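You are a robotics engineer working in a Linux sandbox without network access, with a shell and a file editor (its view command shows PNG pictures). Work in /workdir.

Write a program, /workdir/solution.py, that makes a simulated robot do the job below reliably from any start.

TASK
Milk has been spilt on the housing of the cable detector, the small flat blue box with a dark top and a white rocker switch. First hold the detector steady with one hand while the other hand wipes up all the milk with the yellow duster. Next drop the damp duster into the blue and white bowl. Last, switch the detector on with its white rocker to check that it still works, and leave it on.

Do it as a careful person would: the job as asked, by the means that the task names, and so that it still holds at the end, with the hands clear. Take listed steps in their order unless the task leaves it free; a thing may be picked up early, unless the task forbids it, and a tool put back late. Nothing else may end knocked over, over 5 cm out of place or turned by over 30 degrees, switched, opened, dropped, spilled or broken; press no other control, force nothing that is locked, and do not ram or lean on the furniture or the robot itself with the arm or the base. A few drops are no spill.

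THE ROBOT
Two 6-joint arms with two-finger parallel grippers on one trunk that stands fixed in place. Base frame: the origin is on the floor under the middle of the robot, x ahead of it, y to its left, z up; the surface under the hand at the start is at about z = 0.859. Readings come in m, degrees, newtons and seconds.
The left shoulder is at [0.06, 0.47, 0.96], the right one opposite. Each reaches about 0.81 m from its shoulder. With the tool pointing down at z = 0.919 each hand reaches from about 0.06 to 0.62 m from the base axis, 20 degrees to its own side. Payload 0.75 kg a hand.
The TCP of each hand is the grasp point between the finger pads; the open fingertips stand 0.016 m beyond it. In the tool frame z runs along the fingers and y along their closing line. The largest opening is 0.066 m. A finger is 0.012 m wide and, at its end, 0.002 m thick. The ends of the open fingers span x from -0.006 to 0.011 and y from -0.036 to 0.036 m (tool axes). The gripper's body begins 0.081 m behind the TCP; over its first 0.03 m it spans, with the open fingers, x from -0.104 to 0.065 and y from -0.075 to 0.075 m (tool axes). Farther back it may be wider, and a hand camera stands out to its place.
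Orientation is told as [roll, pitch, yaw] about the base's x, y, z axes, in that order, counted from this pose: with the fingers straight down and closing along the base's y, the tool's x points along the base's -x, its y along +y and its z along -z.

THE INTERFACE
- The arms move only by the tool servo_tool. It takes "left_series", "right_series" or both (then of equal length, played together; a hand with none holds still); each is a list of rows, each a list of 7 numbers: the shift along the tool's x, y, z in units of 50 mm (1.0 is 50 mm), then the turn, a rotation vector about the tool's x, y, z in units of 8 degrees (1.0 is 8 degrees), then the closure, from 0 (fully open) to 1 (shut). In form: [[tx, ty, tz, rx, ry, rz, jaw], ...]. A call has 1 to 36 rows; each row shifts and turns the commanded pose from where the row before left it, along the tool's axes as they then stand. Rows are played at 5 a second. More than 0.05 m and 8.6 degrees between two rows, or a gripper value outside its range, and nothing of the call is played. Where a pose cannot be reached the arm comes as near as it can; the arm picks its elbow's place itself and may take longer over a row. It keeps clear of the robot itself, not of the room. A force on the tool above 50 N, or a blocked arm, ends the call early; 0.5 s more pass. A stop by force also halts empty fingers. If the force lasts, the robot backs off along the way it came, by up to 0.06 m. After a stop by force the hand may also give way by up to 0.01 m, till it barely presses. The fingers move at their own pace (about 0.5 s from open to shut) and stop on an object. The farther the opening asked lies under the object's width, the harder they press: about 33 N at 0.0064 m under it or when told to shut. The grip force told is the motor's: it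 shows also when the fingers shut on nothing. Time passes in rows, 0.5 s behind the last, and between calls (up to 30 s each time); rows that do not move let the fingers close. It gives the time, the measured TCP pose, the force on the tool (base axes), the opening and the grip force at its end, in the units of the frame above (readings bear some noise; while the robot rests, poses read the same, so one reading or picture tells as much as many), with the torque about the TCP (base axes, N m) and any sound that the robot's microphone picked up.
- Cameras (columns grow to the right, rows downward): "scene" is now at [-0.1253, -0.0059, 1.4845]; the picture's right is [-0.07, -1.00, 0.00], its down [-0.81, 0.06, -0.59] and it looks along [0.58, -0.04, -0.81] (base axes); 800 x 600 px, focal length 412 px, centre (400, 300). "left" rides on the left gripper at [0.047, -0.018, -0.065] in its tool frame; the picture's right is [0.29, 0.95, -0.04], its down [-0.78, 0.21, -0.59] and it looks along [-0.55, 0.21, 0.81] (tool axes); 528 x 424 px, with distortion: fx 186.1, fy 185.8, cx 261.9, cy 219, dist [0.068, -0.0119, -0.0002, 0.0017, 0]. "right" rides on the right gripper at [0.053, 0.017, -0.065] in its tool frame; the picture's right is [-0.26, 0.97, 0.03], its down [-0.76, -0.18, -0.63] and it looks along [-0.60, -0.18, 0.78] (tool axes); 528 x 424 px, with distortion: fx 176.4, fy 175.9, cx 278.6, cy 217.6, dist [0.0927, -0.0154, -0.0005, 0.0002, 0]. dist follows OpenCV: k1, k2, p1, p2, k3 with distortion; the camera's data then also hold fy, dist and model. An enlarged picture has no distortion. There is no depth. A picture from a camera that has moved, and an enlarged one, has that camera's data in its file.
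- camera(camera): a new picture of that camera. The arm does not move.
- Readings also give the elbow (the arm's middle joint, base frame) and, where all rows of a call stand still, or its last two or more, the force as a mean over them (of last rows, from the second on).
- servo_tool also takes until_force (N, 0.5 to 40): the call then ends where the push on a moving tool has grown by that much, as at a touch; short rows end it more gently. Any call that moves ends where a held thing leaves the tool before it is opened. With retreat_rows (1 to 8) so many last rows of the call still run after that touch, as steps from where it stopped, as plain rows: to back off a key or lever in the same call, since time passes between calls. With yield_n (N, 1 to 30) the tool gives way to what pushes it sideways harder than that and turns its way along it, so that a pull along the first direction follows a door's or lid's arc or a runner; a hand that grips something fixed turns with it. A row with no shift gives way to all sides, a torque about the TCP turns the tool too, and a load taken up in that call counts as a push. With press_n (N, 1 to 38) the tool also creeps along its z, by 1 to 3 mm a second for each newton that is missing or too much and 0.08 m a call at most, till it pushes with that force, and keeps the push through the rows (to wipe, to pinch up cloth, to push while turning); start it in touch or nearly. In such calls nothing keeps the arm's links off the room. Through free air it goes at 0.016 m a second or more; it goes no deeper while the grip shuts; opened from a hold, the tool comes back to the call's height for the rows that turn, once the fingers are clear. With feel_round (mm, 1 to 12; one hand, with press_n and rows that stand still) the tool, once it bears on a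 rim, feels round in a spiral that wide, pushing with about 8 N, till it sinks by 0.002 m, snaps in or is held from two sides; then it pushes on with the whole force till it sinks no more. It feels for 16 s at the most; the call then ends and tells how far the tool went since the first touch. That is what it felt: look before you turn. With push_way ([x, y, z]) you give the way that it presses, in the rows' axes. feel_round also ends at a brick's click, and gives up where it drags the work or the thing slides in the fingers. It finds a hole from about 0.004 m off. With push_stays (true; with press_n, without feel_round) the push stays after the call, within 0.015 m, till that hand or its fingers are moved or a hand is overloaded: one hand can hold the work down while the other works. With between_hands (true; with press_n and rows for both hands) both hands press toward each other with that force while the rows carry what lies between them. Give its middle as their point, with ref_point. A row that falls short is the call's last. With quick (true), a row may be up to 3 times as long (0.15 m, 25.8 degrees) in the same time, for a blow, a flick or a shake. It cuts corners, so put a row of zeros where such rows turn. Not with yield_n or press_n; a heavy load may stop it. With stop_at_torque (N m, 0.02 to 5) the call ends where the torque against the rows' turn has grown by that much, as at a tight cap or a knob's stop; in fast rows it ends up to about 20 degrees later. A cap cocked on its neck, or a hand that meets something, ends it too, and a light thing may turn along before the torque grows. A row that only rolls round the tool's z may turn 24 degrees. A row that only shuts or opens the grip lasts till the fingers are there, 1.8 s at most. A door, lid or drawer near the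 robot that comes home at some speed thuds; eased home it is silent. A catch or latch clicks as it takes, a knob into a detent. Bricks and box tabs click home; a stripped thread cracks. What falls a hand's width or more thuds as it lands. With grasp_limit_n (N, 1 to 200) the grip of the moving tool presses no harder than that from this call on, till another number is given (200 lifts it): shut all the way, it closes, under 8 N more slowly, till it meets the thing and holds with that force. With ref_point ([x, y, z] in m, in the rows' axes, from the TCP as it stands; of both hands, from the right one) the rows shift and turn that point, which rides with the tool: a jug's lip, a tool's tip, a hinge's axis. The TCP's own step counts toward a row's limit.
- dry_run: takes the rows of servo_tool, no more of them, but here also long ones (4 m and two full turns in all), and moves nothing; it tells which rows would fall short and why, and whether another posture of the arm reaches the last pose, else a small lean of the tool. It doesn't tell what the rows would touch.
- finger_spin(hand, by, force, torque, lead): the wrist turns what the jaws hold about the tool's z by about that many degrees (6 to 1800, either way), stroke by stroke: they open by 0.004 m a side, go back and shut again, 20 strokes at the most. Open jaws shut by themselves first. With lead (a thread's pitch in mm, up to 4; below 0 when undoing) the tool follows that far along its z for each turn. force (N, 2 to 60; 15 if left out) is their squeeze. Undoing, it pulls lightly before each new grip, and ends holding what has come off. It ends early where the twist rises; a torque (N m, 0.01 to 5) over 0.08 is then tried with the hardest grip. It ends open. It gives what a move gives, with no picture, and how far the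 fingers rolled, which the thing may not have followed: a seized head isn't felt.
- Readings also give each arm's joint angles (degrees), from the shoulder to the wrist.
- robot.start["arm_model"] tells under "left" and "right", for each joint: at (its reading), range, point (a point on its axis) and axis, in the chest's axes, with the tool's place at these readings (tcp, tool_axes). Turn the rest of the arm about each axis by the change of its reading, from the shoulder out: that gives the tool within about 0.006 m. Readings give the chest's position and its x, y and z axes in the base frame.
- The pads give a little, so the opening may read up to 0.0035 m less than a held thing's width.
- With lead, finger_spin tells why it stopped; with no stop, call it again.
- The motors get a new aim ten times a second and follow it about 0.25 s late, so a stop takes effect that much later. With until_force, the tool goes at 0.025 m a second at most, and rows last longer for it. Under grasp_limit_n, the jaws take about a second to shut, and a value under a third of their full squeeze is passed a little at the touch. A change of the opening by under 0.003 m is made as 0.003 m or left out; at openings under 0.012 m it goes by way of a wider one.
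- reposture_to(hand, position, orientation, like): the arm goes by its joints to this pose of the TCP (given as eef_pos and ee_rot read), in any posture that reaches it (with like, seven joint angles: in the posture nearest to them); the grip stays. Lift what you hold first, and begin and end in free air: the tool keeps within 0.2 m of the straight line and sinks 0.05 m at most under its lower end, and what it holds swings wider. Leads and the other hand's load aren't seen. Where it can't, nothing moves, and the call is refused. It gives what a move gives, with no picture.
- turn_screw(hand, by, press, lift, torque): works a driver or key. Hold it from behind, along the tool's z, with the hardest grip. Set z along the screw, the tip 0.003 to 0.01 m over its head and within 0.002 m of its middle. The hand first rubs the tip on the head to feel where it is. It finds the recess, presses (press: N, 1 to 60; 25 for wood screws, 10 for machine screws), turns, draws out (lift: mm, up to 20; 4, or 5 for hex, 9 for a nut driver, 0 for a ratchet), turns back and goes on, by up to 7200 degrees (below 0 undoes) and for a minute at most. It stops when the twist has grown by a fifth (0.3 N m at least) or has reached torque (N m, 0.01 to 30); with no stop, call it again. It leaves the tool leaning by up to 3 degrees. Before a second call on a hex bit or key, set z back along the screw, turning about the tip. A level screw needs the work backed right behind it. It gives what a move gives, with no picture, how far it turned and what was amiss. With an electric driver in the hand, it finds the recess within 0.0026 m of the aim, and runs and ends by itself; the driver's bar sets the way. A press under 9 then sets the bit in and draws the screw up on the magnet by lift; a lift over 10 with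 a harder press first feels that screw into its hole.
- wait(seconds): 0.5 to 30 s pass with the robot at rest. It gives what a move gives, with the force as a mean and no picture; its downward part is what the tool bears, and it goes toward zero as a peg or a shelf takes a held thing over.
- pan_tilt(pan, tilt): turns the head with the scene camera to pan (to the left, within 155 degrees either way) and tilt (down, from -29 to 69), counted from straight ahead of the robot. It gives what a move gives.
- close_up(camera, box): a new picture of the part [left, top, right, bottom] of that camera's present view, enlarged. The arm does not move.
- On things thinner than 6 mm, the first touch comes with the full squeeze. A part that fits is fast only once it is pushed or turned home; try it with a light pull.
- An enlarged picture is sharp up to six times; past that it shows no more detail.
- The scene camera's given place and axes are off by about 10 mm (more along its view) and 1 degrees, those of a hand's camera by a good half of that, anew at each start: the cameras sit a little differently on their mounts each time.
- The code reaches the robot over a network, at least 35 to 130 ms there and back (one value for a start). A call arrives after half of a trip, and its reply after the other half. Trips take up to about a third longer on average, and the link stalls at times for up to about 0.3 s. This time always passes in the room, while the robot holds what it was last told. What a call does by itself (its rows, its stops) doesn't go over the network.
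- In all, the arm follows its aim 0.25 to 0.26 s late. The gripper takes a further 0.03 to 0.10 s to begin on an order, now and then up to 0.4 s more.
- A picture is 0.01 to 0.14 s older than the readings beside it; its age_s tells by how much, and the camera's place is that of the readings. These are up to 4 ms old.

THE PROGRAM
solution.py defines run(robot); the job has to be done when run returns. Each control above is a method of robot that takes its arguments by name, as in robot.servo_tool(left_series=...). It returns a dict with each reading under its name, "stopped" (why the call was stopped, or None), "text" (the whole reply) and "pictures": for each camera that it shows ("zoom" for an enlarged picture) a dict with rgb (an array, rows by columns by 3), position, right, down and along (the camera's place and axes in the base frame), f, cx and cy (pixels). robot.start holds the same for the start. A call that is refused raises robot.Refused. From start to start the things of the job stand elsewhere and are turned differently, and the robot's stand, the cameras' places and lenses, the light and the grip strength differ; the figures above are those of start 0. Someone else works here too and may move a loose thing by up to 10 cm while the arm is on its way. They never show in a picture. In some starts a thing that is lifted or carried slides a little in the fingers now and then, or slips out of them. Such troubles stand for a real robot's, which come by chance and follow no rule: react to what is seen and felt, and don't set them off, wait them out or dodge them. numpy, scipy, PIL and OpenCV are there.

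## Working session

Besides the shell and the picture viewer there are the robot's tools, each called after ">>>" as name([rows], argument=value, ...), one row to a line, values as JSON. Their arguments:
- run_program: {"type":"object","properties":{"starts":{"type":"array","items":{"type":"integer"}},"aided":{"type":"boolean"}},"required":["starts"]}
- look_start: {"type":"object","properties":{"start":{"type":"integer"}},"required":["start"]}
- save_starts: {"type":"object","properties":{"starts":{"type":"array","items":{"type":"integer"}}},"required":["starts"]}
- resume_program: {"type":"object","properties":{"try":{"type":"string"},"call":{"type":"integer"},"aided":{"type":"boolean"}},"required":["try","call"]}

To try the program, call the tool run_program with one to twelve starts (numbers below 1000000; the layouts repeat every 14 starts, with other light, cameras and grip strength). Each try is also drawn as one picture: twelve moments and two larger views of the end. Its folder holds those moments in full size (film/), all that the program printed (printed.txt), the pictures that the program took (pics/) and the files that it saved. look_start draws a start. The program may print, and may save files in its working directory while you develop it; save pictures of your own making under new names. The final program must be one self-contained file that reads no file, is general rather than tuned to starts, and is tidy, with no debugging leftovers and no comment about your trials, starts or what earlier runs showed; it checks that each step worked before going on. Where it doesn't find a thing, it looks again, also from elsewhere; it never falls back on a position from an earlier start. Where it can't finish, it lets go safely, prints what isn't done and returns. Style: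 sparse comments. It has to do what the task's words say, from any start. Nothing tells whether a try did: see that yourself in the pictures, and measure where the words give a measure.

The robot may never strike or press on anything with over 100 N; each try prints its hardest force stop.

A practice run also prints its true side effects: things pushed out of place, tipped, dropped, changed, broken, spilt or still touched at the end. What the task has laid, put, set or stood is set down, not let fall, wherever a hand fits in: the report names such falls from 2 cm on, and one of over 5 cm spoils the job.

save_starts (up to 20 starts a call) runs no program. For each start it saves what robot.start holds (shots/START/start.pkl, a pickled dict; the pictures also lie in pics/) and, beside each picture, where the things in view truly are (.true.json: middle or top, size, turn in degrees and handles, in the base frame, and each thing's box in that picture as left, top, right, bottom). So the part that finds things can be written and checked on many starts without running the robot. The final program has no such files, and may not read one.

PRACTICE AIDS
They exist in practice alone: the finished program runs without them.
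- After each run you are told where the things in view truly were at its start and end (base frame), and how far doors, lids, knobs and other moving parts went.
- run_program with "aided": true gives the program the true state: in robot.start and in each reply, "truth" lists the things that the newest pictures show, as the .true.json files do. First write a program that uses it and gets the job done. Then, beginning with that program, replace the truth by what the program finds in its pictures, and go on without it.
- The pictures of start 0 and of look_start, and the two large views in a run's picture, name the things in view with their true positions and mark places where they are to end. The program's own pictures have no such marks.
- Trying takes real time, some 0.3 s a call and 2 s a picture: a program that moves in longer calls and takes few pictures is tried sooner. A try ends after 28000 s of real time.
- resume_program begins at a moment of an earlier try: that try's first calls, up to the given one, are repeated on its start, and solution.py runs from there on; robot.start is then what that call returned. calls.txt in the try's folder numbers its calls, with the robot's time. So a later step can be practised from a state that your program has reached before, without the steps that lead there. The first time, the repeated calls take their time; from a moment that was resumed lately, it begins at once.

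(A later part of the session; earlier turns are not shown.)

View /workdir/dev/v.png

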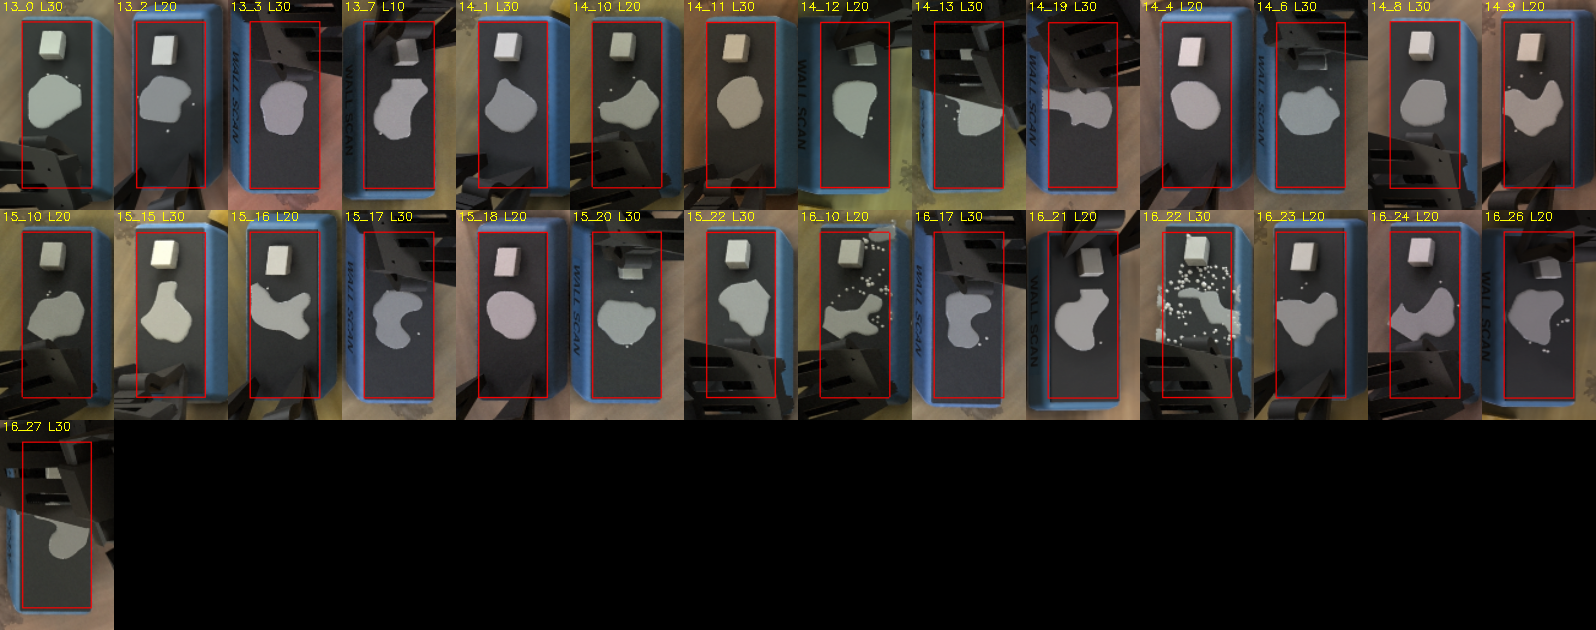

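```bash
cd /workdir && ls && wc -l src/*.py && cat dev/build.sh && cat src/d_job.py
```

```text
dev
pics
runs
shots
solution.py
src
start0
  437 src/a_vision.py
  106 src/b_register.py
  262 src/c_arms.py
  531 src/d_job.py
   68 src/y_dev.py
 1404 total
#!/bin/bash
# build.sh final | build.sh [start:fault,fault ...]
cd /workdir
if [ "$1" = final ]; then cat src/[a-x]_*.py | grep -v '#dev$' > solution.py; else cat src/[a-y]_*.py > solution.py
python3 - "$@" >> solution.py <<'P'
import sys,pickle
out=[]
for a in sys.argv[1:]:
    s,f=a.split(':');d=pickle.load(open(f'shots/{s}/start.pkl','rb'))
    out.append(([float(x) for x in list(d['left_eef_pos'])+list(d['right_eef_pos'])],f.split(',')))
print('\n\nFAULTS =',out)
P
fi
python3 -c "import ast;ast.parse(open('solution.py').read())" && wc -l solution.py


HOLD_CLOSURE = 0.42
OVERHANG = 0.015  # how far cloth stands out beyond the fingertips before it hangs down
CARRY_Z = BENCH_Z + 0.19
HEAD_POSES = ((0, 48), (14, 42), (-14, 54))


def cheapest(options, limit=30):
    """The plan of the cheapest (cost, plan) pair; None if even that costs too much."""
    cost, plan = min(options, key=lambda option: option[0], default=(np.inf, None))
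    cheapest.last = cost  #dev
    return plan if cost < limit else None


def crowding(gap):
    return max(0.0, (0.03 - gap) / 0.02) ** 4 + 30 * (gap < 0)


class Workbench:
    """What the scene camera has found."""

    def __init__(self, rig):
        self.rig = rig
        self.overview = self.scene = self.cloth = self.clutter = self.obstacles = None
        self.plate = self.rocker = self.bowl = self.duster = self.home = self.milk = None
        self.lamp_lit = self.duster_seen = self.duster_flat = False

    def close_up(self, patch):
        reply = self.rig.robot.close_up(camera="scene", box=self.overview.box(patch))
        return View(reply["pictures"]["zoom"])

    def survey(self, *needed):
        """Updates all that is in sight, turning the head till the needed things are."""
        for count, (pan, tilt) in enumerate(HEAD_POSES):
            self.rig.readings = self.rig.robot.pan_tilt(pan=pan, tilt=tilt)
            self.overview = View(self.rig.robot.camera(camera="scene")["pictures"]["scene"])
            self.scene = self.close_up(WORK_AREA if count else CLOSE_AREA)
            found = {"detector": self.find_detector(), "bowl": self.find_bowl(self.scene),
                     "duster": self.rig.carrier or self.find_duster()}
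            log("survey", {k: bool(v) for k, v in found.items()}, self.plate, self.duster, self.bowl)  #dev
            missing = [name for name in needed if not found[name]]
            if not missing:
                break
        else:
            raise Failed(f"can't find the {' or the '.join(missing)}")
        if self.clutter is None:
            self.clutter = find_clutter(self.overview, self.plate, self.bowl)
        self.map_obstacles()

    def map_obstacles(self):
        self.obstacles = cKDTree(np.vstack([self.clutter, bowl_points(self.bowl)]))

    def check_bowl(self):
        self.find_bowl(self.close_up(CLOSE_AREA))
        self.map_obstacles()

    def find_detector(self):
        self.milk = None
        guess = spot_plate(self.scene, WORK_AREA)
        if guess:
            view = self.close_up(square(guess.centre, 0.11))
            plate = fit_plate(view, guess)
            found = plate and find_rocker(view, plate)
            if found:
                self.plate, self.rocker = found
                self.milk, self.lamp_lit = read_plate(view, *found)
        return self.milk is not None

    def find_bowl(self, view):
        bowl = find_bowl(view, WORK_AREA)
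        self.bowl = bowl or self.bowl
        return bowl

    def find_duster(self):
        flat = spot_flat_duster(self.scene, WORK_AREA)
        if flat and not self.cloth:
            self.cloth, self.home = Cloth(self.scene, flat), flat
            found = flat
        else:
            found = self.cloth and self.cloth.find(self.scene)
        self.duster_seen = bool(found)
        if found:
            self.duster_flat = bool(flat) and flat.distance(found.centre) < 0
            self.duster = flat if self.duster_flat else found
        return found

    def confirm(self, patch, name):
        """Checks that a thing still is where it was, as far as the hands leave it in sight."""
        now = self.close_up(CLOSE_AREA)
        balls = [hand.balls(hand.pose, hand.closure) for hand in self.rig.hands]
        if self.rig.carrier:
            balls += [[*(self.rig.carrier.pose.tip - UP * down), 0.04] for down in (0.02, 0.06, 0.1)]
        grid = patch.grown(0.015).grid(0.003)
        seen = ~now.hides(np.vstack(balls), grid)
        before, after = (texture(view.colours(grid), seen) for view in (self.scene, now))
        log("confirm", name, float(seen.mean()), float(((before - after) ** 2).sum() / (before ** 2 + after ** 2 + 1e-9).sum()))  #dev
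        if seen.mean() > 0.1 and ((before - after) ** 2).sum() > 0.3 * (before ** 2 + after ** 2).sum():
            raise Retry(f"the {name} has been moved")


class Planner:
    """Chooses poses that keep within the arms' range and clear of things and of each other."""

    def __init__(self, bench):
        self.bench = bench

    def cost(self, hand, pose, closure):
        balls = hand.balls(pose, closure)
        gaps = self.bench.obstacles.query(balls[:, :3])[0]
        body = slice(2 * len(FINGER_BALLS), None)
        gaps[body] = np.minimum(gaps[body], balls[body, 2] - PLATE_Z)
        return hand.posture(pose).strain + crowding((gaps - balls[:, 3]).min())

    def above(self, hand, tip, yaw):
        """A pose in free air that leans no more than it must."""
        poses = {lean: Pose(tip, tool_axes(yaw, lean, hand.bearing(tip))) for lean in range(0, 70, 10)}
        return poses[min(poses, key=lambda lean: lean / 20 + hand.posture(poses[lean]).strain)]

    def holds(self, hand):
        """Yields ways to press on an end of the detector, a finger on each side of its axis."""
        plate = self.bench.plate
        for inward, skew, flip, lean in itertools.product(
                (plate.yaw, plate.yaw + 180), (-15, 0, 15), (0, 180), (0, 10, 20, 30, 40)):
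            pose = Pose(plate.centre - heading(inward) * (plate.half[0] - 0.014),
                        tool_axes(inward + skew + flip, lean, inward + skew))
            cost = self.cost(hand, pose, HOLD_CLOSURE) + hand.posture(pose.back(0.09)).strain
            if cost < 20:
                yield cost + (lean / 30) ** 2 + abs(skew) / 30, pose

    def strokes(self, hand, along):
        """Yields ways to draw the duster across the detector: down, over it and up again."""
        plate = self.bench.plate
        across = plate.axes[1] * np.copysign(1, plate.local(self.bench.bowl.centre)[1])
        for skew, flip, lean, swing, beyond in itertools.product(
                (-20, 0, 20), (0, 180), (20, 30, 40, 50), (-40, -20, 0, 20, 40), (0.055, 0.025)):
            axes = tool_axes(plate.yaw + skew + flip, lean, hand.bearing(plate.centre) + swing)
            middle = plate.point([along - OVERHANG * axes[:, 2] @ plate.axes[0], 0])
            poses = [Pose(middle + across * aside + UP * up, axes) for aside, up in
                     ((-0.06, 0.11), (-0.04, 0.03), (beyond - 0.005, 0.03), (beyond, 0.11))]
            if max(hand.posture(pose).strain for pose in poses) < 20:
                cost = max(self.cost(hand, pose, 1) for pose in poses)
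                yield cost + (lean / 45) ** 2 + abs(skew) / 40 + (beyond < 0.05), poses

    def wipe(self, holder, wiper, along, holding=False):
        """A hold and a stroke that go together."""
        holds = [(cost, pose, holder.balls(pose, HOLD_CLOSURE))
                 for cost, pose in ([(0, holder.pose)] if holding else self.holds(holder))]
        options = []
        for cost, poses in self.strokes(wiper, along):
            swept = np.vstack([wiper.balls(pose, 1) for leg in zip(poses, poses[1:])
                               for pose in wiper.path(*leg, 2)])
            options += [(cost + more + crowding(gap_between(swept, balls) - 0.005), (hold, poses))
                        for more, hold, balls in holds]
        return cheapest(options)

    def pinch(self, hand, other, limit=30):
        """The fingers close along the duster, so that it buckles between them."""
        duster, plate = self.bench.duster, self.bench.plate
        spot = duster.centre
        on_top = self.bench.scene.onto(spot, PLATE_Z + 0.008)
        if plate.distance(on_top) < 0.005:
            spot = on_top
        bystander, options = other.balls(other.pose, other.closure), []
        for skew, flip, lean in itertools.product(range(-90, 90, 15), (90, 270), range(-50, 60, 10)):
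            pose = Pose(spot, tool_axes(duster.yaw + flip + skew, lean))
            sweep = pose.point(np.outer(np.linspace(-0.036, 0.036, 7), [0, 1, 0]))
            gap = (self.bench.rocker if spot is on_top else plate).distance(sweep).min() - 0.012
            cost = self.cost(hand, pose, 0) + hand.posture(pose.shifted(UP * 0.06)).strain
            cost += crowding(min(gap, gap_between(hand.balls(pose, 0), bystander)))
            cost += (skew / (30 if self.bench.duster_flat else 60)) ** 2
            options.append((cost + abs(lean) / 10 + abs(hand.posture(pose).roll) / 200, pose))
        return cheapest(options, limit)

    def exchange(self, giver, taker):
        """Poses that put the taker's fingers round the cloth that hangs from the giver's."""
        options = []
        for along, height, swing, flip, give, take in itertools.product(
                (-0.06, 0, 0.06), (0, 0.04), (-30, -15, 0, 15, 30), (0, 180), (15, 30), (60, 75)):
            tip = at_height(self.bench.home.point([along, 0]), CARRY_Z + height)
            way = taker.bearing(tip) + swing
            offer = Pose(tip, tool_axes(way + flip, give, way + 180))
            grasp = Pose(tip + 0.025 * (offer.axes[:, 2] - UP) + 0.008 * heading(way),
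                         tool_axes(way, take))
            gap = gap_between(giver.balls(offer, 1), taker.balls(grasp, 0))
            cost = self.cost(giver, offer, 1) + crowding(gap + 0.005) + give / 30
            cost += max(self.cost(taker, pose, 0) for pose in (grasp, grasp.back(0.08)))
            cost += 10 * height + 10 * length(tip - self.bench.plate.centre)
            options.append((cost, (offer, grasp)))
        return cheapest(options)

    def drop(self, hand, aim, limit=30):
        """A pose that holds the duster clear above the bowl, and one that lets it down into it."""
        options = []
        for height, swing, lean, more in itertools.product(
                (0.005, 0.02, 0.035), (-30, -15, 0, 15, 30), range(20, 80, 10), (0, 15, 30)):
            poses = [Pose(aim + UP * up, tool_axes(hand.bearing(aim) + swing, tilt))
                     for up, tilt in ((0.15, lean + more), (height, lean))]
            poses = [pose.shifted(-OVERHANG * at_height(pose.axes[:, 2], 0)) for pose in poses]
            cost = sum(self.cost(hand, pose, 0.2) for pose in poses) + 40 * height
            options.append((cost + (abs(swing) + abs(lean - 40) + more) / 50, poses))
        return cheapest(options, limit)

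    def touch(self, hand, spot):
        """The shut fingertips stand on the rocker, their width along the detector."""
        options = []
        for flip, lean in itertools.product((0, 180), (0, 10, 20, 30, 40)):
            pose = Pose(spot, tool_axes(self.bench.plate.yaw + flip, lean, hand.bearing(spot)))
            cost = self.cost(hand, pose, 1) + hand.posture(pose.back(0.08)).strain
            options.append((cost + lean / 15 + abs(hand.posture(pose).roll) / 200, pose))
        return cheapest(options)


class Job:
    def __init__(self, robot):
        self.rig = Rig(robot)
        self.bench = Workbench(self.rig)
        self.plan = Planner(self.bench)
        self.left, self.right = self.rig.hands
        self.holder = None
        self.levelling, self.drop_shift = np.zeros((2, 3))
        self.wet_spot = 0.0

    def other(self, hand):
        return self.left if hand is self.right else self.right

    def persist(self, step, *arguments):
        for _ in range(7):
            try:
                return step(*arguments)
            except Retry as trouble:
                reason = str(trouble)
                log("RETRY", reason)  #dev
                self.recover()
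        raise Failed(reason)

    def recover(self):
        if self.rig.carrier and not self.rig.carrier.is_loaded:
            self.let_go()
        self.clear_view()
        self.bench.survey()

    def resting_pose(self, hand):
        if hand is self.rig.carrier:
            tip = at_height(self.bench.home.centre, CARRY_Z + 0.01)
            if hand is self.left:
                tip = at_height(self.bench.plate.centre + [0, 0.19, 0], CARRY_Z + 0.03)
        else:
            tip = at_height(SHOULDER[hand.side] * 0.8 + [0.2, 0, 0], BENCH_Z + 0.22)
        return self.plan.above(hand, tip, hand.bearing(tip))

    def clear_view(self):
        """Takes the hands out of the way, but for one that holds the detector."""
        series = {}
        for hand in self.rig.hands:
            pose, rest = hand.pose, self.resting_pose(hand)
            if hand is not self.holder and length(pose.tip - rest.tip) > 0.04:
                hand.closure = float(hand is self.rig.carrier)
                rise = max(0, BENCH_Z + 0.14 - pose.tip[2])
                series[hand] = hand.rows([pose.back(rise / 2).shifted(UP * rise / 2), rest],
                                         0.1 if hand is self.rig.carrier else 0.2)
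        if series:
            self.rig.play(series)

    def let_go(self):
        """Lays whatever still hangs from the fingers where both hands can get at it."""
        hand, self.rig.carrier = self.rig.carrier, None
        if hand.is_loaded:
            spot = min(self.bench.home.point([[-0.07, 0], [0.07, 0]]), key=lambda end: abs(end[1]))
            hand.move(*(self.plan.above(hand, spot + UP * up, hand.bearing(spot))
                        for up in (0.19, 0.035)), speed=0.1)
        hand.grip(0.5)
        hand.move(hand.pose.back(0.06))

    def sight(self, hand, target):
        """Ties a hand to the scene from where it is; False if its picture doesn't match."""
        bench, view = self.bench, hand.look()
        area = square(at_height(target, BENCH_Z), 0.19)
        found = register(self.rig.placed(hand, view), bench.scene, area, bench.plate, bench.duster)
        keep("sight", hand.side, view, found, self.rig.placed(hand, view), bench.scene, area, bench.plate, bench.duster)  #dev
        if not found: log("sight failed", hand.side, register.last)  #dev
        return bool(found) and self.rig.learn(hand, view, found)

    def get_bearings(self, hand, target):
        for count, (swing, height) in enumerate(((0, 0.14), (40, 0.17), (-40, 0.17), (80, 0.14))):
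            tip = at_height(target, BENCH_Z + height)
            hand.move(self.plan.above(hand, tip, hand.bearing(tip) + swing), speed=0.2)
            if self.sight(hand, target):
                return
        raise Retry(f"the {hand.side} camera doesn't recognise the bench")

    def hold_detector(self, hand):
        plate = self.bench.plate
        self.get_bearings(hand, plate.centre)
        plan = self.plan.wipe(hand, self.other(hand), self.wet_spot)
        if not plan:
            raise Failed("the hands can't both get at the detector")
        hold = plan[0]
        log("plan cost", cheapest.last, describe(hand, hold), [describe(self.other(hand), p) for p in plan[1][::3]], "gap", [round(gap_between(self.other(hand).balls(p, 1), hand.balls(hold, HOLD_CLOSURE)), 3) for p in plan[1]])  #dev
        hand.move(hold.back(0.09))
        self.sight(hand, plate.centre)
        hand.closure = HOLD_CLOSURE
        hand.move(hold.shifted(UP * 0.03))
        hand.settle(hold.shifted(UP * 0.02))
        self.bench.confirm(plate, "detector")
        hand.move(hold.shifted(UP * -0.003), speed=0.008)
        hand.press(12, [HOLD_CLOSURE] * 12, push_stays=True)
        miss = hand.pose.tip - hold.tip
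        snap(self.bench, plate.centre)  #dev
        if abs(miss[2]) > 0.015 or length(miss[:2]) > 0.015:
            raise Retry("the holding hand missed the detector")
        self.holder = hand

    def release_detector(self):
        hand, self.holder = self.holder, None
        if hand:
            hand.move(hand.pose.shifted(UP * 0.025), speed=0.03)
            hand.move(hand.pose.shifted(UP * 0.05))

    def pick_up(self, wanted):
        """Pinches the duster, with the wanted hand if that can get at it."""
        if not self.bench.duster_seen or (self.holder and not self.plan.pinch(wanted, self.holder, 10)):
            self.release_detector()
            self.clear_view()
            self.bench.survey("duster")
        hand = wanted if self.plan.pinch(wanted, self.other(wanted), 10) else self.other(wanted)
        duster = self.bench.duster
        lookout = duster.centre + 0.08 * heading(azimuth(self.bench.plate.centre - duster.centre))
        self.get_bearings(hand, lookout if self.bench.duster_flat else duster.centre)
        pinch = self.plan.pinch(hand, self.other(hand))
        if not pinch:
            raise Failed("the duster lies out of reach")
        log("pinch", cheapest.last, describe(hand, pinch), self.levelling)  #dev
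        if self.bench.duster_flat:
            hand.move(self.plan.above(hand, lookout + UP * 0.135, azimuth(-pinch.axes[:, 0])))
            self.sight(hand, lookout)
        pinch.axes = turn(self.levelling) @ pinch.axes
        hand.move(pinch.back(0.08), pinch.shifted(UP * 0.025))
        self.bench.confirm(duster, "duster")
        hand.settle(pinch.shifted(UP * 0.012), 0.004)
        hand.press(8, [0] * 12 + [1] * 4)
        hand.move(pinch.shifted(UP * 0.07), speed=0.1)
        snap(self.bench, hand.pose.tip - UP * .03)  #dev
        if hand.is_loaded:
            self.rig.carrier = hand
            hand.move(self.plan.above(hand, at_height(pinch.tip, CARRY_Z + 0.01),
                                      azimuth(-pinch.axes[:, 0])), speed=0.1)
            return
        self.recover()
        # A duster that isn't caught slides toward the finger that stood higher.
        slid = (self.bench.duster.centre - duster.centre) @ pinch.axes[:, 1]
        if abs(slid) > 0.01:
            self.levelling += 4 * np.sign(slid) * np.cross(UP, pinch.axes[:, 1])
        raise Retry("the fingers don't catch the duster")

    def wipe_once(self, height):
        if not self.rig.carrier:
            if self.bench.duster_flat and not self.holder:
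                self.hold_detector(self.left)
            self.pick_up(self.other(self.holder or self.left))
        if not self.holder:
            if self.rig.carrier is self.right and not self.plan.wipe(self.left, self.right, self.wet_spot):
                self.hand_over(self.right, self.left)
            self.clear_view()
            self.bench.survey("detector")
            self.hold_detector(self.other(self.rig.carrier))
        hand = self.rig.carrier
        self.bench.check_bowl()
        plan = self.plan.wipe(self.holder, hand, self.wet_spot, holding=True)
        if not plan:
            self.release_detector()
            raise Retry("there is no room to wipe")
        log("stroke cost", cheapest.last, [describe(hand, p) for p in plan[1][::3]])  #dev
        start, near, far, end = plan[1]
        fault(self.rig, 'lift')  #dev
        hand.move(start.back(0.05), start, speed=0.1)
        fault(self.rig, 'start')  #dev
        near.tip[2] = far.tip[2] = PLATE_Z + height
        for first, last, lifted in 2 * [(near, far, end), (far, near, start)]:
            # The arm sags as it sets off; each short move makes up for what the last one lost.
            for pose, margin in zip(hand.path(first, last, 4), (0, 0.008, 0, 0, 0)):
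                hand.move(pose.shifted(UP * margin), speed=0.05)
                log("stroke z", round(1000 * (hand.pose.tip[2] - pose.tip[2])))  #dev
            snap(self.bench, self.bench.plate.centre + UP * .03)  #dev
            fault(self.rig, 'wipe')  #dev
            hand.move(lifted, speed=0.08)
        hand.move(start.back(0.05), self.resting_pose(hand), speed=0.1)
        self.release_detector()
        self.clear_view()
        self.bench.survey("detector")

    def wipe_up(self):
        self.clear_view()
        self.bench.survey("detector", "duster", "bowl")
        for height in (0.04, 0.036, 0.032, 0.028, 0.024, 0.02):
            milk, spots = self.bench.milk, np.linspace(-0.05, 0.05, 21)
            wetness = np.exp(-((spots[:, None] - milk) / 0.025) ** 2).sum(1)
            self.wet_spot = spots[np.argmax(wetness - np.abs(spots))]
            self.persist(self.wipe_once, height)
            if len(self.bench.milk) < 3:
                return
        if len(self.bench.milk) > 15:
            raise Failed("milk is left on the detector")
        print("A speck on the detector doesn't come off.")

    def hand_over(self, giver, taker):
        plan = self.plan.exchange(giver, taker)
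        if not plan:
            raise Failed("there is no room to pass the duster from hand to hand")
        offer, grasp = plan
        log("handover cost", cheapest.last, describe(giver, offer), describe(taker, grasp))  #dev
        giver.move(offer, speed=0.1)
        giver.settle(offer, 0.004)
        taker.move(grasp.back(0.1), speed=0.2)
        taker.settle(grasp.back(0.08), 0.004)
        if 'miss' in FAULT: FAULT.remove('miss'); grasp = grasp.back(0.07)  #dev
        taker.move(grasp, speed=0.08)
        taker.grip(1)
        snap(self.bench, grasp.tip)  #dev
        if not taker.is_loaded:
            taker.grip(0)
            taker.move(grasp.back(0.1), self.resting_pose(taker))
            self.let_go()
            raise Retry("the other hand doesn't catch the duster")
        self.rig.carrier = taker
        giver.grip(0)
        giver.move(offer.back(0.02).shifted(0.08 * heading(azimuth(grasp.axes[:, 2]))),
                   self.resting_pose(giver))

    def duster_in_bowl(self):
        bowl, hand = self.bench.bowl, self.left
        view = self.bench.close_up(CLOSE_AREA)
        if len(self.bench.cloth.outside(view, bowl, 0.03)) > 500:
            return False
        view = fault_hide(view)  #dev
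        if yellow_in_bowl(view, bowl):
            return True
        # The near wall can hide it from the head.
        hand.move(self.plan.drop(hand, bowl.centre, np.inf)[1].back(0.05).shifted(UP * 0.06))
        view = self.rig.placed(hand, hand.look())
        self.clear_view()
        return yellow_in_bowl(view, bowl)

    def drop_once(self):
        if not self.rig.carrier:
            if self.duster_in_bowl():
                return
            self.pick_up(self.left)
        bowl = self.bench.bowl
        aim = bowl.centre + self.drop_shift
        if self.rig.carrier is self.right and not self.plan.drop(self.right, aim, 4):
            self.hand_over(self.right, self.left)
        hand = self.rig.carrier
        plan = self.plan.drop(hand, aim)
        if not plan:
            raise Failed("the bowl stands out of reach")
        high, low = plan
        log("drop cost", cheapest.last, describe(hand, low), describe(hand, high))  #dev
        fault(self.rig, 'carry')  #dev
        hand.move(hand.pose.back(0.05).shifted(UP * 0.03), high, speed=0.1)
        fault(self.rig, 'bowl')  #dev
        self.bench.confirm(bowl, "bowl")
        hand.move(low, speed=0.05)
        hand.settle(low, 0.005)
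        stray = self.bench.cloth.outside(self.bench.close_up(bowl.grown(0.08)), bowl, 0.08)
        log("cloth at bowl", len(stray))  #dev
        if len(stray) > 500:
            self.drop_shift -= 0.15 * stray.mean(0)
            raise Retry("the duster hangs over the bowl's rim")
        self.rig.carrier = None
        hand.grip(0.2)
        hand.move(low.back(0.08).shifted(UP * 0.06))
        self.clear_view()
        if not self.duster_in_bowl():
            raise Retry("the duster missed the bowl")

    def drop_duster(self):
        self.persist(self.drop_once)

    def press_rocker(self, inward):
        self.bench.survey("detector")
        if self.bench.lamp_lit:
            return
        spot = self.bench.rocker.point([-inward, 0])
        hand = self.left if self.plan.touch(self.left, spot) else self.right
        touch = self.plan.touch(hand, spot)
        if not touch:
            raise Failed("the rocker is out of reach")
        log("touch cost", cheapest.last, describe(hand, touch))  #dev
        hand.move(touch.back(0.08), speed=0.2)
        self.sight(hand, spot)
        hand.closure = 1
        hand.move(touch.shifted(UP * 0.025))
        hand.settle(touch.shifted(UP * 0.014), 0.0015)
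        self.bench.confirm(self.bench.plate, "detector")
        for force in (4, 8, 13, 19, 26, 34):
            readings = hand.press(force, [1] * 7, push_stays=True)
            astray = length((hand.pose.tip - spot)[:2]) > 0.012
            if astray or "click" in str(readings.get("sound")):
                break
        snap(self.bench, spot, hand)  #dev
        hand.move(hand.pose.shifted(UP * (0.06 + 0.002 * force)), speed=0.08)
        self.clear_view()
        self.bench.survey("detector")

    def switch_on(self):
        for inward in (0.011, 0.014, 0.008, 0.011):
            self.persist(self.press_rocker, inward)
            if self.bench.lamp_lit:
                return
        raise Failed("the detector's lamp doesn't light")

    def stand_down(self):
        for step in (self.let_go,) * bool(self.rig.carrier) + (self.release_detector, self.clear_view):
            with contextlib.suppress(Retry, self.rig.robot.Refused):
                step()


def run(robot):
    job = Job(robot)
    arm_faults(robot)  #dev
    steps = {"wipe up the milk": job.wipe_up, "drop the duster into the bowl": job.drop_duster,
             "switch the detector on": job.switch_on}
    for done, step in enumerate(steps.values()):
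        try:
            step()
        except (Failed, Retry, robot.Refused) as trouble:
            job.stand_down()
            print(f"Not done: {', '.join(list(steps)[done:])} ({trouble}).")
            return
    print("Done: the milk is wiped up, the duster is in the bowl and the detector is on.")
```

```bash
cd /workdir && cat src/c_arms.py && cat src/y_dev.py && cat dev/sum.sh
```

```text
SHOULDER = {"left": np.array([0.06, 0.47, 0.96]), "right": np.array([0.06, -0.47, 0.96])}
UPPER_ARM, FOREARM, HAND = 0.306, 0.300, 0.216
# In tool axes from the fingertips: balls (x, y, z, radius) and the corners of an open finger
FINGER_BALLS = np.array([[0, 0, -0.008, 0.009], [0, 0.008, -0.031, 0.015],
                         [0, 0.02, -0.061, 0.024]])
BODY_BALLS = np.array([[0.005, y, -0.111, 0.032] for y in (-0.055, -0.02, 0.02, 0.055)]
                      + [[0.054, 0, -0.091, 0.03], [-0.082, 0, -0.124, 0.034],
                         [-0.045, 0, -0.151, 0.022], [0, 0, -0.156, 0.038]])
FINGER = np.array([[0.006, 0.0335, 0], [-0.006, 0.0335, 0], [0.024, 0.0335, -0.076],
                   [-0.024, 0.0335, -0.076], [0.022, 0.085, -0.076]])


@dataclass
class Pose:
    """The place of the fingertips and the tool's axes."""
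    tip: np.ndarray
    axes: np.ndarray

    def point(self, local):
        return self.tip + np.asarray(local) @ self.axes.T

    def shifted(self, shift):
        return Pose(self.tip + shift, self.axes)

    def back(self, distance):
        return self.shifted(-distance * self.axes[:, 2])


def tool_axes(yaw, lean=0, toward=None):
    """Fingers down and turned by yaw, then leant so that they point toward a bearing."""
    toward = yaw if toward is None else toward
    return turn(heading(toward - 90) * lean) @ turn(UP * yaw) @ FINGERS_DOWN


def wrapped(degrees):
    return (degrees + 180) % 360 - 180


def gap_between(balls, others):
    return (length(balls[:, None, :3] - others[:, :3]) - balls[:, 3:] - others[:, 3]).min()


class Posture:
    """The joints of an arm at a pose."""

    def __init__(self, side, pose):
        shoulder, self.wrist = SHOULDER[side], pose.back(HAND).tip
        self.stretch = length(self.wrist - shoulder)
        hinge = heading(azimuth(self.wrist - shoulder) + 90)
        cosine = (FOREARM ** 2 + self.stretch ** 2 - UPPER_ARM ** 2) / (2 * FOREARM * self.stretch)
        bend = turn(hinge * np.degrees(np.arccos(np.clip(cosine, -1, 1))))
        self.forearm = bend @ (self.wrist - shoulder) / self.stretch
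        fingers = pose.axes[:, 2]
        knuckle = np.cross(self.forearm, fingers)
        self.pitch = azimuth([self.forearm @ fingers, length(knuckle)])
        knuckle /= length(knuckle) + 1e-9
        self.twist = azimuth([knuckle @ hinge, knuckle @ np.cross(self.forearm, hinge)])
        self.roll = azimuth([knuckle @ pose.axes[:, 1], knuckle @ pose.axes[:, 0]])
        self.axes = np.array([UP, hinge, hinge, self.forearm, knuckle, fingers])
        self.pivots = np.array([shoulder, shoulder, self.wrist - FOREARM * self.forearm]
                               + [self.wrist] * 3)

    @property
    def strain(self):
        """Nothing well inside the arm's range, about 1 near its limits."""
        excess = [(self.stretch - 0.57) / 0.015, (abs(self.pitch - 70) - 42) / 8,
                  (abs(self.twist) - 60) / 40, (abs(self.roll) - 145) / 15]
        return (np.maximum(excess, 0) ** 4).sum()


class Hand:
    """One arm. Poses are in the frame of the scene camera unless they are called raw."""

    def __init__(self, rig, side):
        self.rig, self.side = rig, side
        self.closure = 0.0
        raw = self.raw_pose
        self.mounted = View(rig.readings["pictures"][side]).moved(raw.tip, -raw.tip, raw.axes.T)
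        self.brightest = self.mounted.rgb.max(2)

    def read(self, name):
        return self.rig.readings[f"{self.side}_{name}"]

    @property
    def raw_pose(self):
        axes = Rotation.from_euler("xyz", self.read("ee_rot"), True).as_matrix() @ FINGERS_DOWN
        return Pose(self.read("eef_pos") + TIP * axes[:, 2], axes)

    @property
    def pose(self):
        raw = self.raw_pose
        error = self.rig.error_at(self, raw)
        return Pose(raw.tip + error[:3], turn(error[3:]) @ raw.axes)

    def to_raw(self, pose):
        error = self.rig.error_at(self, pose.shifted(-self.rig.scene_shift))
        return Pose(pose.tip - error[:3], turn(-error[3:]) @ pose.axes)

    @property
    def is_loaded(self):
        return self.closure == 1 and self.read("gripper_width") > 0.0009

    def bearing(self, point):
        return azimuth(point - SHOULDER[self.side])

    def posture(self, pose):
        return Posture(self.side, pose.shifted(-self.rig.scene_shift))

    def balls(self, pose, closure):
        finger = FINGER_BALLS + [0, OPENING * (1 - closure) / 2, 0, 0]
        local = np.vstack([finger, finger * [1, -1, 1, 1], BODY_BALLS])
        arm = pose.back(HAND).tip - np.outer([0, 0.06, 0.12, 0.18], self.posture(pose).forearm)
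        return np.vstack([np.c_[pose.point(local[:, :3]), local[:, 3]], np.c_[arm, [0.04] * 4]])

    def path(self, start, end, count):
        """Poses along a straight line, turning the way that the wrist allows."""
        ends = []
        for pose in (start, end):
            fingers, out = pose.axes[:, 2], self.bearing(pose.tip)
            lean = heading(azimuth(fingers) - 90) * azimuth([-fingers[2], length(fingers[:2])])
            yaw = azimuth(-turn(-lean) @ pose.axes[:, 0])
            ends.append(np.r_[pose.tip, lean, out + wrapped(yaw - out)])
        return [Pose(x[:3], turn(x[3:6]) @ tool_axes(x[6])) for x in np.linspace(*ends, count + 1)]

    def rows(self, poses, speed):
        stops = [self.raw_pose] + [self.to_raw(pose) for pose in poses]
        rows = []
        for start, end in zip(stops, stops[1:]):
            for count in itertools.count(int(length(end.tip - start.tip) * 5 / speed) + 1):
                way = [pose.back(TIP) for pose in self.path(start, end, count)]
                steps = np.array([[*((b.tip - a.tip) @ a.axes / 0.05),
                                   *(turn_of(a.axes.T @ b.axes) / 8), self.closure]
                                  for a, b in zip(way, way[1:])])
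                if length(steps[:, 3:6]).max() < 1:
                    break
            rows += steps.tolist()
        return rows

    def move(self, *poses, speed=0.15, **options):
        return self.rig.play({self: self.rows(poses, speed)}, **options)

    def settle(self, pose, tolerance=0.002):
        """Takes out what friction has left of a move."""
        for _ in range(4):
            if length((self.pose.tip - pose.tip) * [1, 1, 0.5]) > tolerance:
                self.move(pose)
        if length(self.pose.tip - pose.tip) > 0.01 + tolerance:
            raise Retry(f"the {self.side} hand can't get where it should")

    def grip(self, closure):
        self.closure = closure
        self.rig.play({self: [[0] * 6 + [closure]] * 2})

    def press(self, force, closures, **options):
        self.closure = closures[-1]
        return self.rig.play({self: [[0] * 6 + [closure] for closure in closures]}, press_n=force,
                             push_way=(-self.raw_pose.axes[2]).tolist(), **options)

    def look(self):
        view = View(self.rig.robot.camera(camera=self.side)["pictures"][self.side])
        if self.closure == 0:
            self.brightest = np.maximum(self.brightest, view.rgb.max(2))
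        finger = FINGER - [0, self.closure * OPENING / 2, 0]
        for sign in (1, -1):
            view.blank(self.raw_pose.point(finger * [1, sign, 1] - self.rig.mount_error(self)))
        return view

    def fingertips_seen(self):
        """Yields how a fingertip's pixel depends on the camera's mount, and how far it is off."""
        for sign in (1, -1):
            corner = FINGER[0] * [1, sign, 1]
            expected = self.mounted.project(corner)
            slopes = (self.mounted.project(corner + np.eye(3) * 0.001) - expected).T / 0.001
            way = slopes @ [1, -sign, 0]
            seen = finger_corner(self.brightest, expected, way / length(way))
            if seen is not None:
                yield -slopes, seen - expected


class Rig:
    """The robot, and a linear model of how far its readings are off.

    The model's terms are, for each arm, six joint offsets and the shift and turn of its camera,
    then the shift, turn and stretch of the scene camera's frame.
    """
    SPREAD = np.array(([1] * 3 + [3] * 3 + [0.005] * 3 + [0.6] * 3) * 2
                      + [0.015, 0.015, 0.007, 0.5, 0.5, 1, 0.02, 0.02, 0.02])

    def __init__(self, robot):
        self.robot, self.readings = robot, robot.start
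        self.hands = [Hand(self, "left"), Hand(self, "right")]
        self.carrier = None
        self.terms = np.zeros(len(self.SPREAD))
        self.evidence = np.c_[np.diag(1 / self.SPREAD), self.terms]

    @property
    def scene_shift(self):
        return self.terms[24:27]

    def columns(self, hand, start, end):
        first = 12 * self.hands.index(hand)
        return slice(first + start, first + end)

    def mount_error(self, hand):
        return self.terms[self.columns(hand, 6, 9)]

    def effects(self, hand, raw, of_camera=False):
        posture, place = Posture(hand.side, raw), raw.tip - [0.35, 0, BENCH_Z]
        effects = np.zeros((6, len(self.terms)))
        effects[:, self.columns(hand, 0, 6)] = np.c_[
            np.radians(np.cross(posture.axes, raw.tip - posture.pivots)), posture.axes].T
        effects[:, self.columns(hand, 6, 12)] = np.kron(np.eye(2), raw.axes) * of_camera
        effects[:, 24:30] = np.eye(6)
        effects[:3, 29:] = np.c_[np.radians(np.cross(UP, place)), np.diag(place)]
        return effects

    def error_at(self, hand, raw, of_camera=False):
        return self.effects(hand, raw, of_camera) @ self.terms

    def placed(self, hand, view):
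        error = self.error_at(hand, hand.raw_pose, True)
        return view.moved(hand.raw_pose.tip, error[:3], turn(error[3:]))

    def learn(self, hand, view, true_view):
        """Takes in where a hand's camera truly was; False if that can't be believed."""
        raw, rotation = hand.raw_pose, true_view.axes.T @ view.axes
        error = np.r_[true_view.position + rotation @ (raw.tip - view.position) - raw.tip,
                      turn_of(rotation)]
        noise = np.array([[0.002, 0.002, 0.003, 0.5, 0.5, 0.5]]).T
        new, old = np.c_[self.effects(hand, raw, True), error] / noise, self.evidence[:, :-1]
        surprise = new[:, -1] - new[:, :-1] @ self.terms
        doubt = np.eye(6) + new[:, :-1] @ np.linalg.solve(old.T @ old, new[:, :-1].T)
        log("learn", hand.side, "surprise", surprise * noise[:, 0] * [1e3, 1e3, 1e3, 1, 1, 1], register.last, "chi2", float(surprise @ np.linalg.solve(doubt, surprise)))  #dev
        if surprise @ np.linalg.solve(doubt, surprise) > 30:
            return False
        self.evidence = np.vstack([self.evidence, new])
        system = self.evidence
        for each in self.hands:
            for slopes, pixels in each.fingertips_seen():
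                rows = np.zeros((2, system.shape[1]))
                rows[:, self.columns(each, 6, 9)], rows[:, -1] = slopes, pixels
                system = np.vstack([system, rows / 2.5])
        self.terms = np.linalg.lstsq(system[:, :-1], system[:, -1], rcond=None)[0]
        log("   joints", self.terms[self.columns(hand, 0, 6)], "mount", self.mount_error(hand) * 1e3, len(list(hand.fingertips_seen())), "scene", self.scene_shift * 1e3, self.terms[30:] * 100)  #dev
        return True

    def play(self, series, **options):
        """Plays rows for one or both hands."""
        count = max(map(len, series.values()))
        full = {f"{hand.side}_series": rows + [[0] * 6 + rows[-1][6:]] * (count - len(rows))
                for hand, rows in series.items()}
        for first in range(0, count, 36):
            self.readings = self.robot.servo_tool(
                **{name: rows[first:first + 36] for name, rows in full.items()}, **options)
            trace(self, series, options)  #dev
            if self.readings["stopped"]:
                raise Retry(self.readings["stopped"])
            if self.carrier and not self.carrier.is_loaded:
                raise Retry("the duster slipped out of the fingers")
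        return self.readings


import pickle
np.set_printoptions(precision=1, suppress=True, linewidth=200)
KEPT = []


def _fmt(a):
    if isinstance(a, Patch):
        return "P(%s yaw %.1f half %s)" % (a.centre * 1000, a.yaw, a.half * 1000)
    if isinstance(a, (float, np.floating)):
        return "%.3f" % a
    if isinstance(a, list):
        return "[" + " ".join(map(_fmt, a)) + "]"
    return str(a)


def log(*a):
    with open("log.txt", "a") as f:
        f.write(" ".join(map(_fmt, a)) + "\n")


def describe(hand, pose):
    p, z = hand.posture(pose), pose.axes[:, 2]
    return "<%s tip %s lean %.0f to %.0f br %.0f | d %.3f q %.0f %.0f %.0f>" % (
        hand.side[0], np.round(pose.tip * 1000), np.degrees(np.arccos(min(1, -z[2]))), azimuth(z), azimuth(-pose.axes[:, 0]), p.stretch, p.twist, p.pitch, p.roll)


def trace(rig, series, options):
    r = rig.readings
    extra = [l for l in r["text"].split("\n") if l and not l.startswith(("left", "right", "chest", "head", "time"))]
    for hand in series:
        log("  . %.1f" % r["time"], describe(hand, hand.pose), "F", hand.read("ft_force"), "w", str(hand.read("gripper_width")), str(hand.read("finger_force")), options.get("press_n", ""), r["stopped"] or "", extra or "", r.get("sound") or "")


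def snap(job, point, hand=None):
    job.close_up(square(point, 0.14))
    if hand:
        job.rig.robot.camera(camera=hand.side)


def keep(*a):
    KEPT.append([("View" if isinstance(x, View) else "Patch", dict(x.__dict__)) if isinstance(x, (View, Patch)) else x for x in a])
    pickle.dump(KEPT[-1], open("kept%02d.pkl" % len(KEPT), "wb"))


FAULT = set()


def arm_faults(robot):
    for place, names in FAULTS:
        if length(np.r_[robot.start["left_eef_pos"], robot.start["right_eef_pos"]] - place) < 0.002:
            FAULT.update(names)
    log("faults", FAULT)


def fault_hide(view):
    if "hidden" in FAULT:
        view = copy.copy(view)
        view.rgb = np.full_like(view.rgb, 120)
    return view


def fault(rig, name):
    if name in FAULT and rig.carrier:
        FAULT.remove(name)
        log("INJECT", name)
        rig.readings = rig.robot.servo_tool(**{rig.carrier.side + "_series": [[0] * 6 + [0.3]] * 5 + [[0] * 6 + [1]] * 3})
#!/bin/bash
# sum.sh RUN : one compact line set per start
for d in /workdir/runs/$1_start*; do
echo "== $(basename $d): milk $(grep '^read_plate' $d/log.txt | awk '{printf "%s ",$5}') | conf $(grep '^confirm' $d/log.txt | awk '{printf "%s:%.2f ",substr($2,1,3),$4}') | bowl $(grep '^cloth at' $d/log.txt | awk '{printf "%s ",$4}') | drop $(grep '^drop cost' $d/log.txt | awk '{printf "%s%.1f ",$4,$3}') | chi $(grep '^learn' $d/log.txt | awk '{printf "%.0f ",$NF}')"
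grep "RETRY\|sight failed\|INJECT" $d/log.txt | uniq -c | cut -c1-150
done
for d in /workdir/runs/$1_start*; do [ "$2" = z ] && echo "$(basename $d) z: $(grep '^stroke z' $d/log.txt | awk '{printf "%s%s",$3,(NR%5?" ":" | ")}' | cut -c1-150)"; done; true
```

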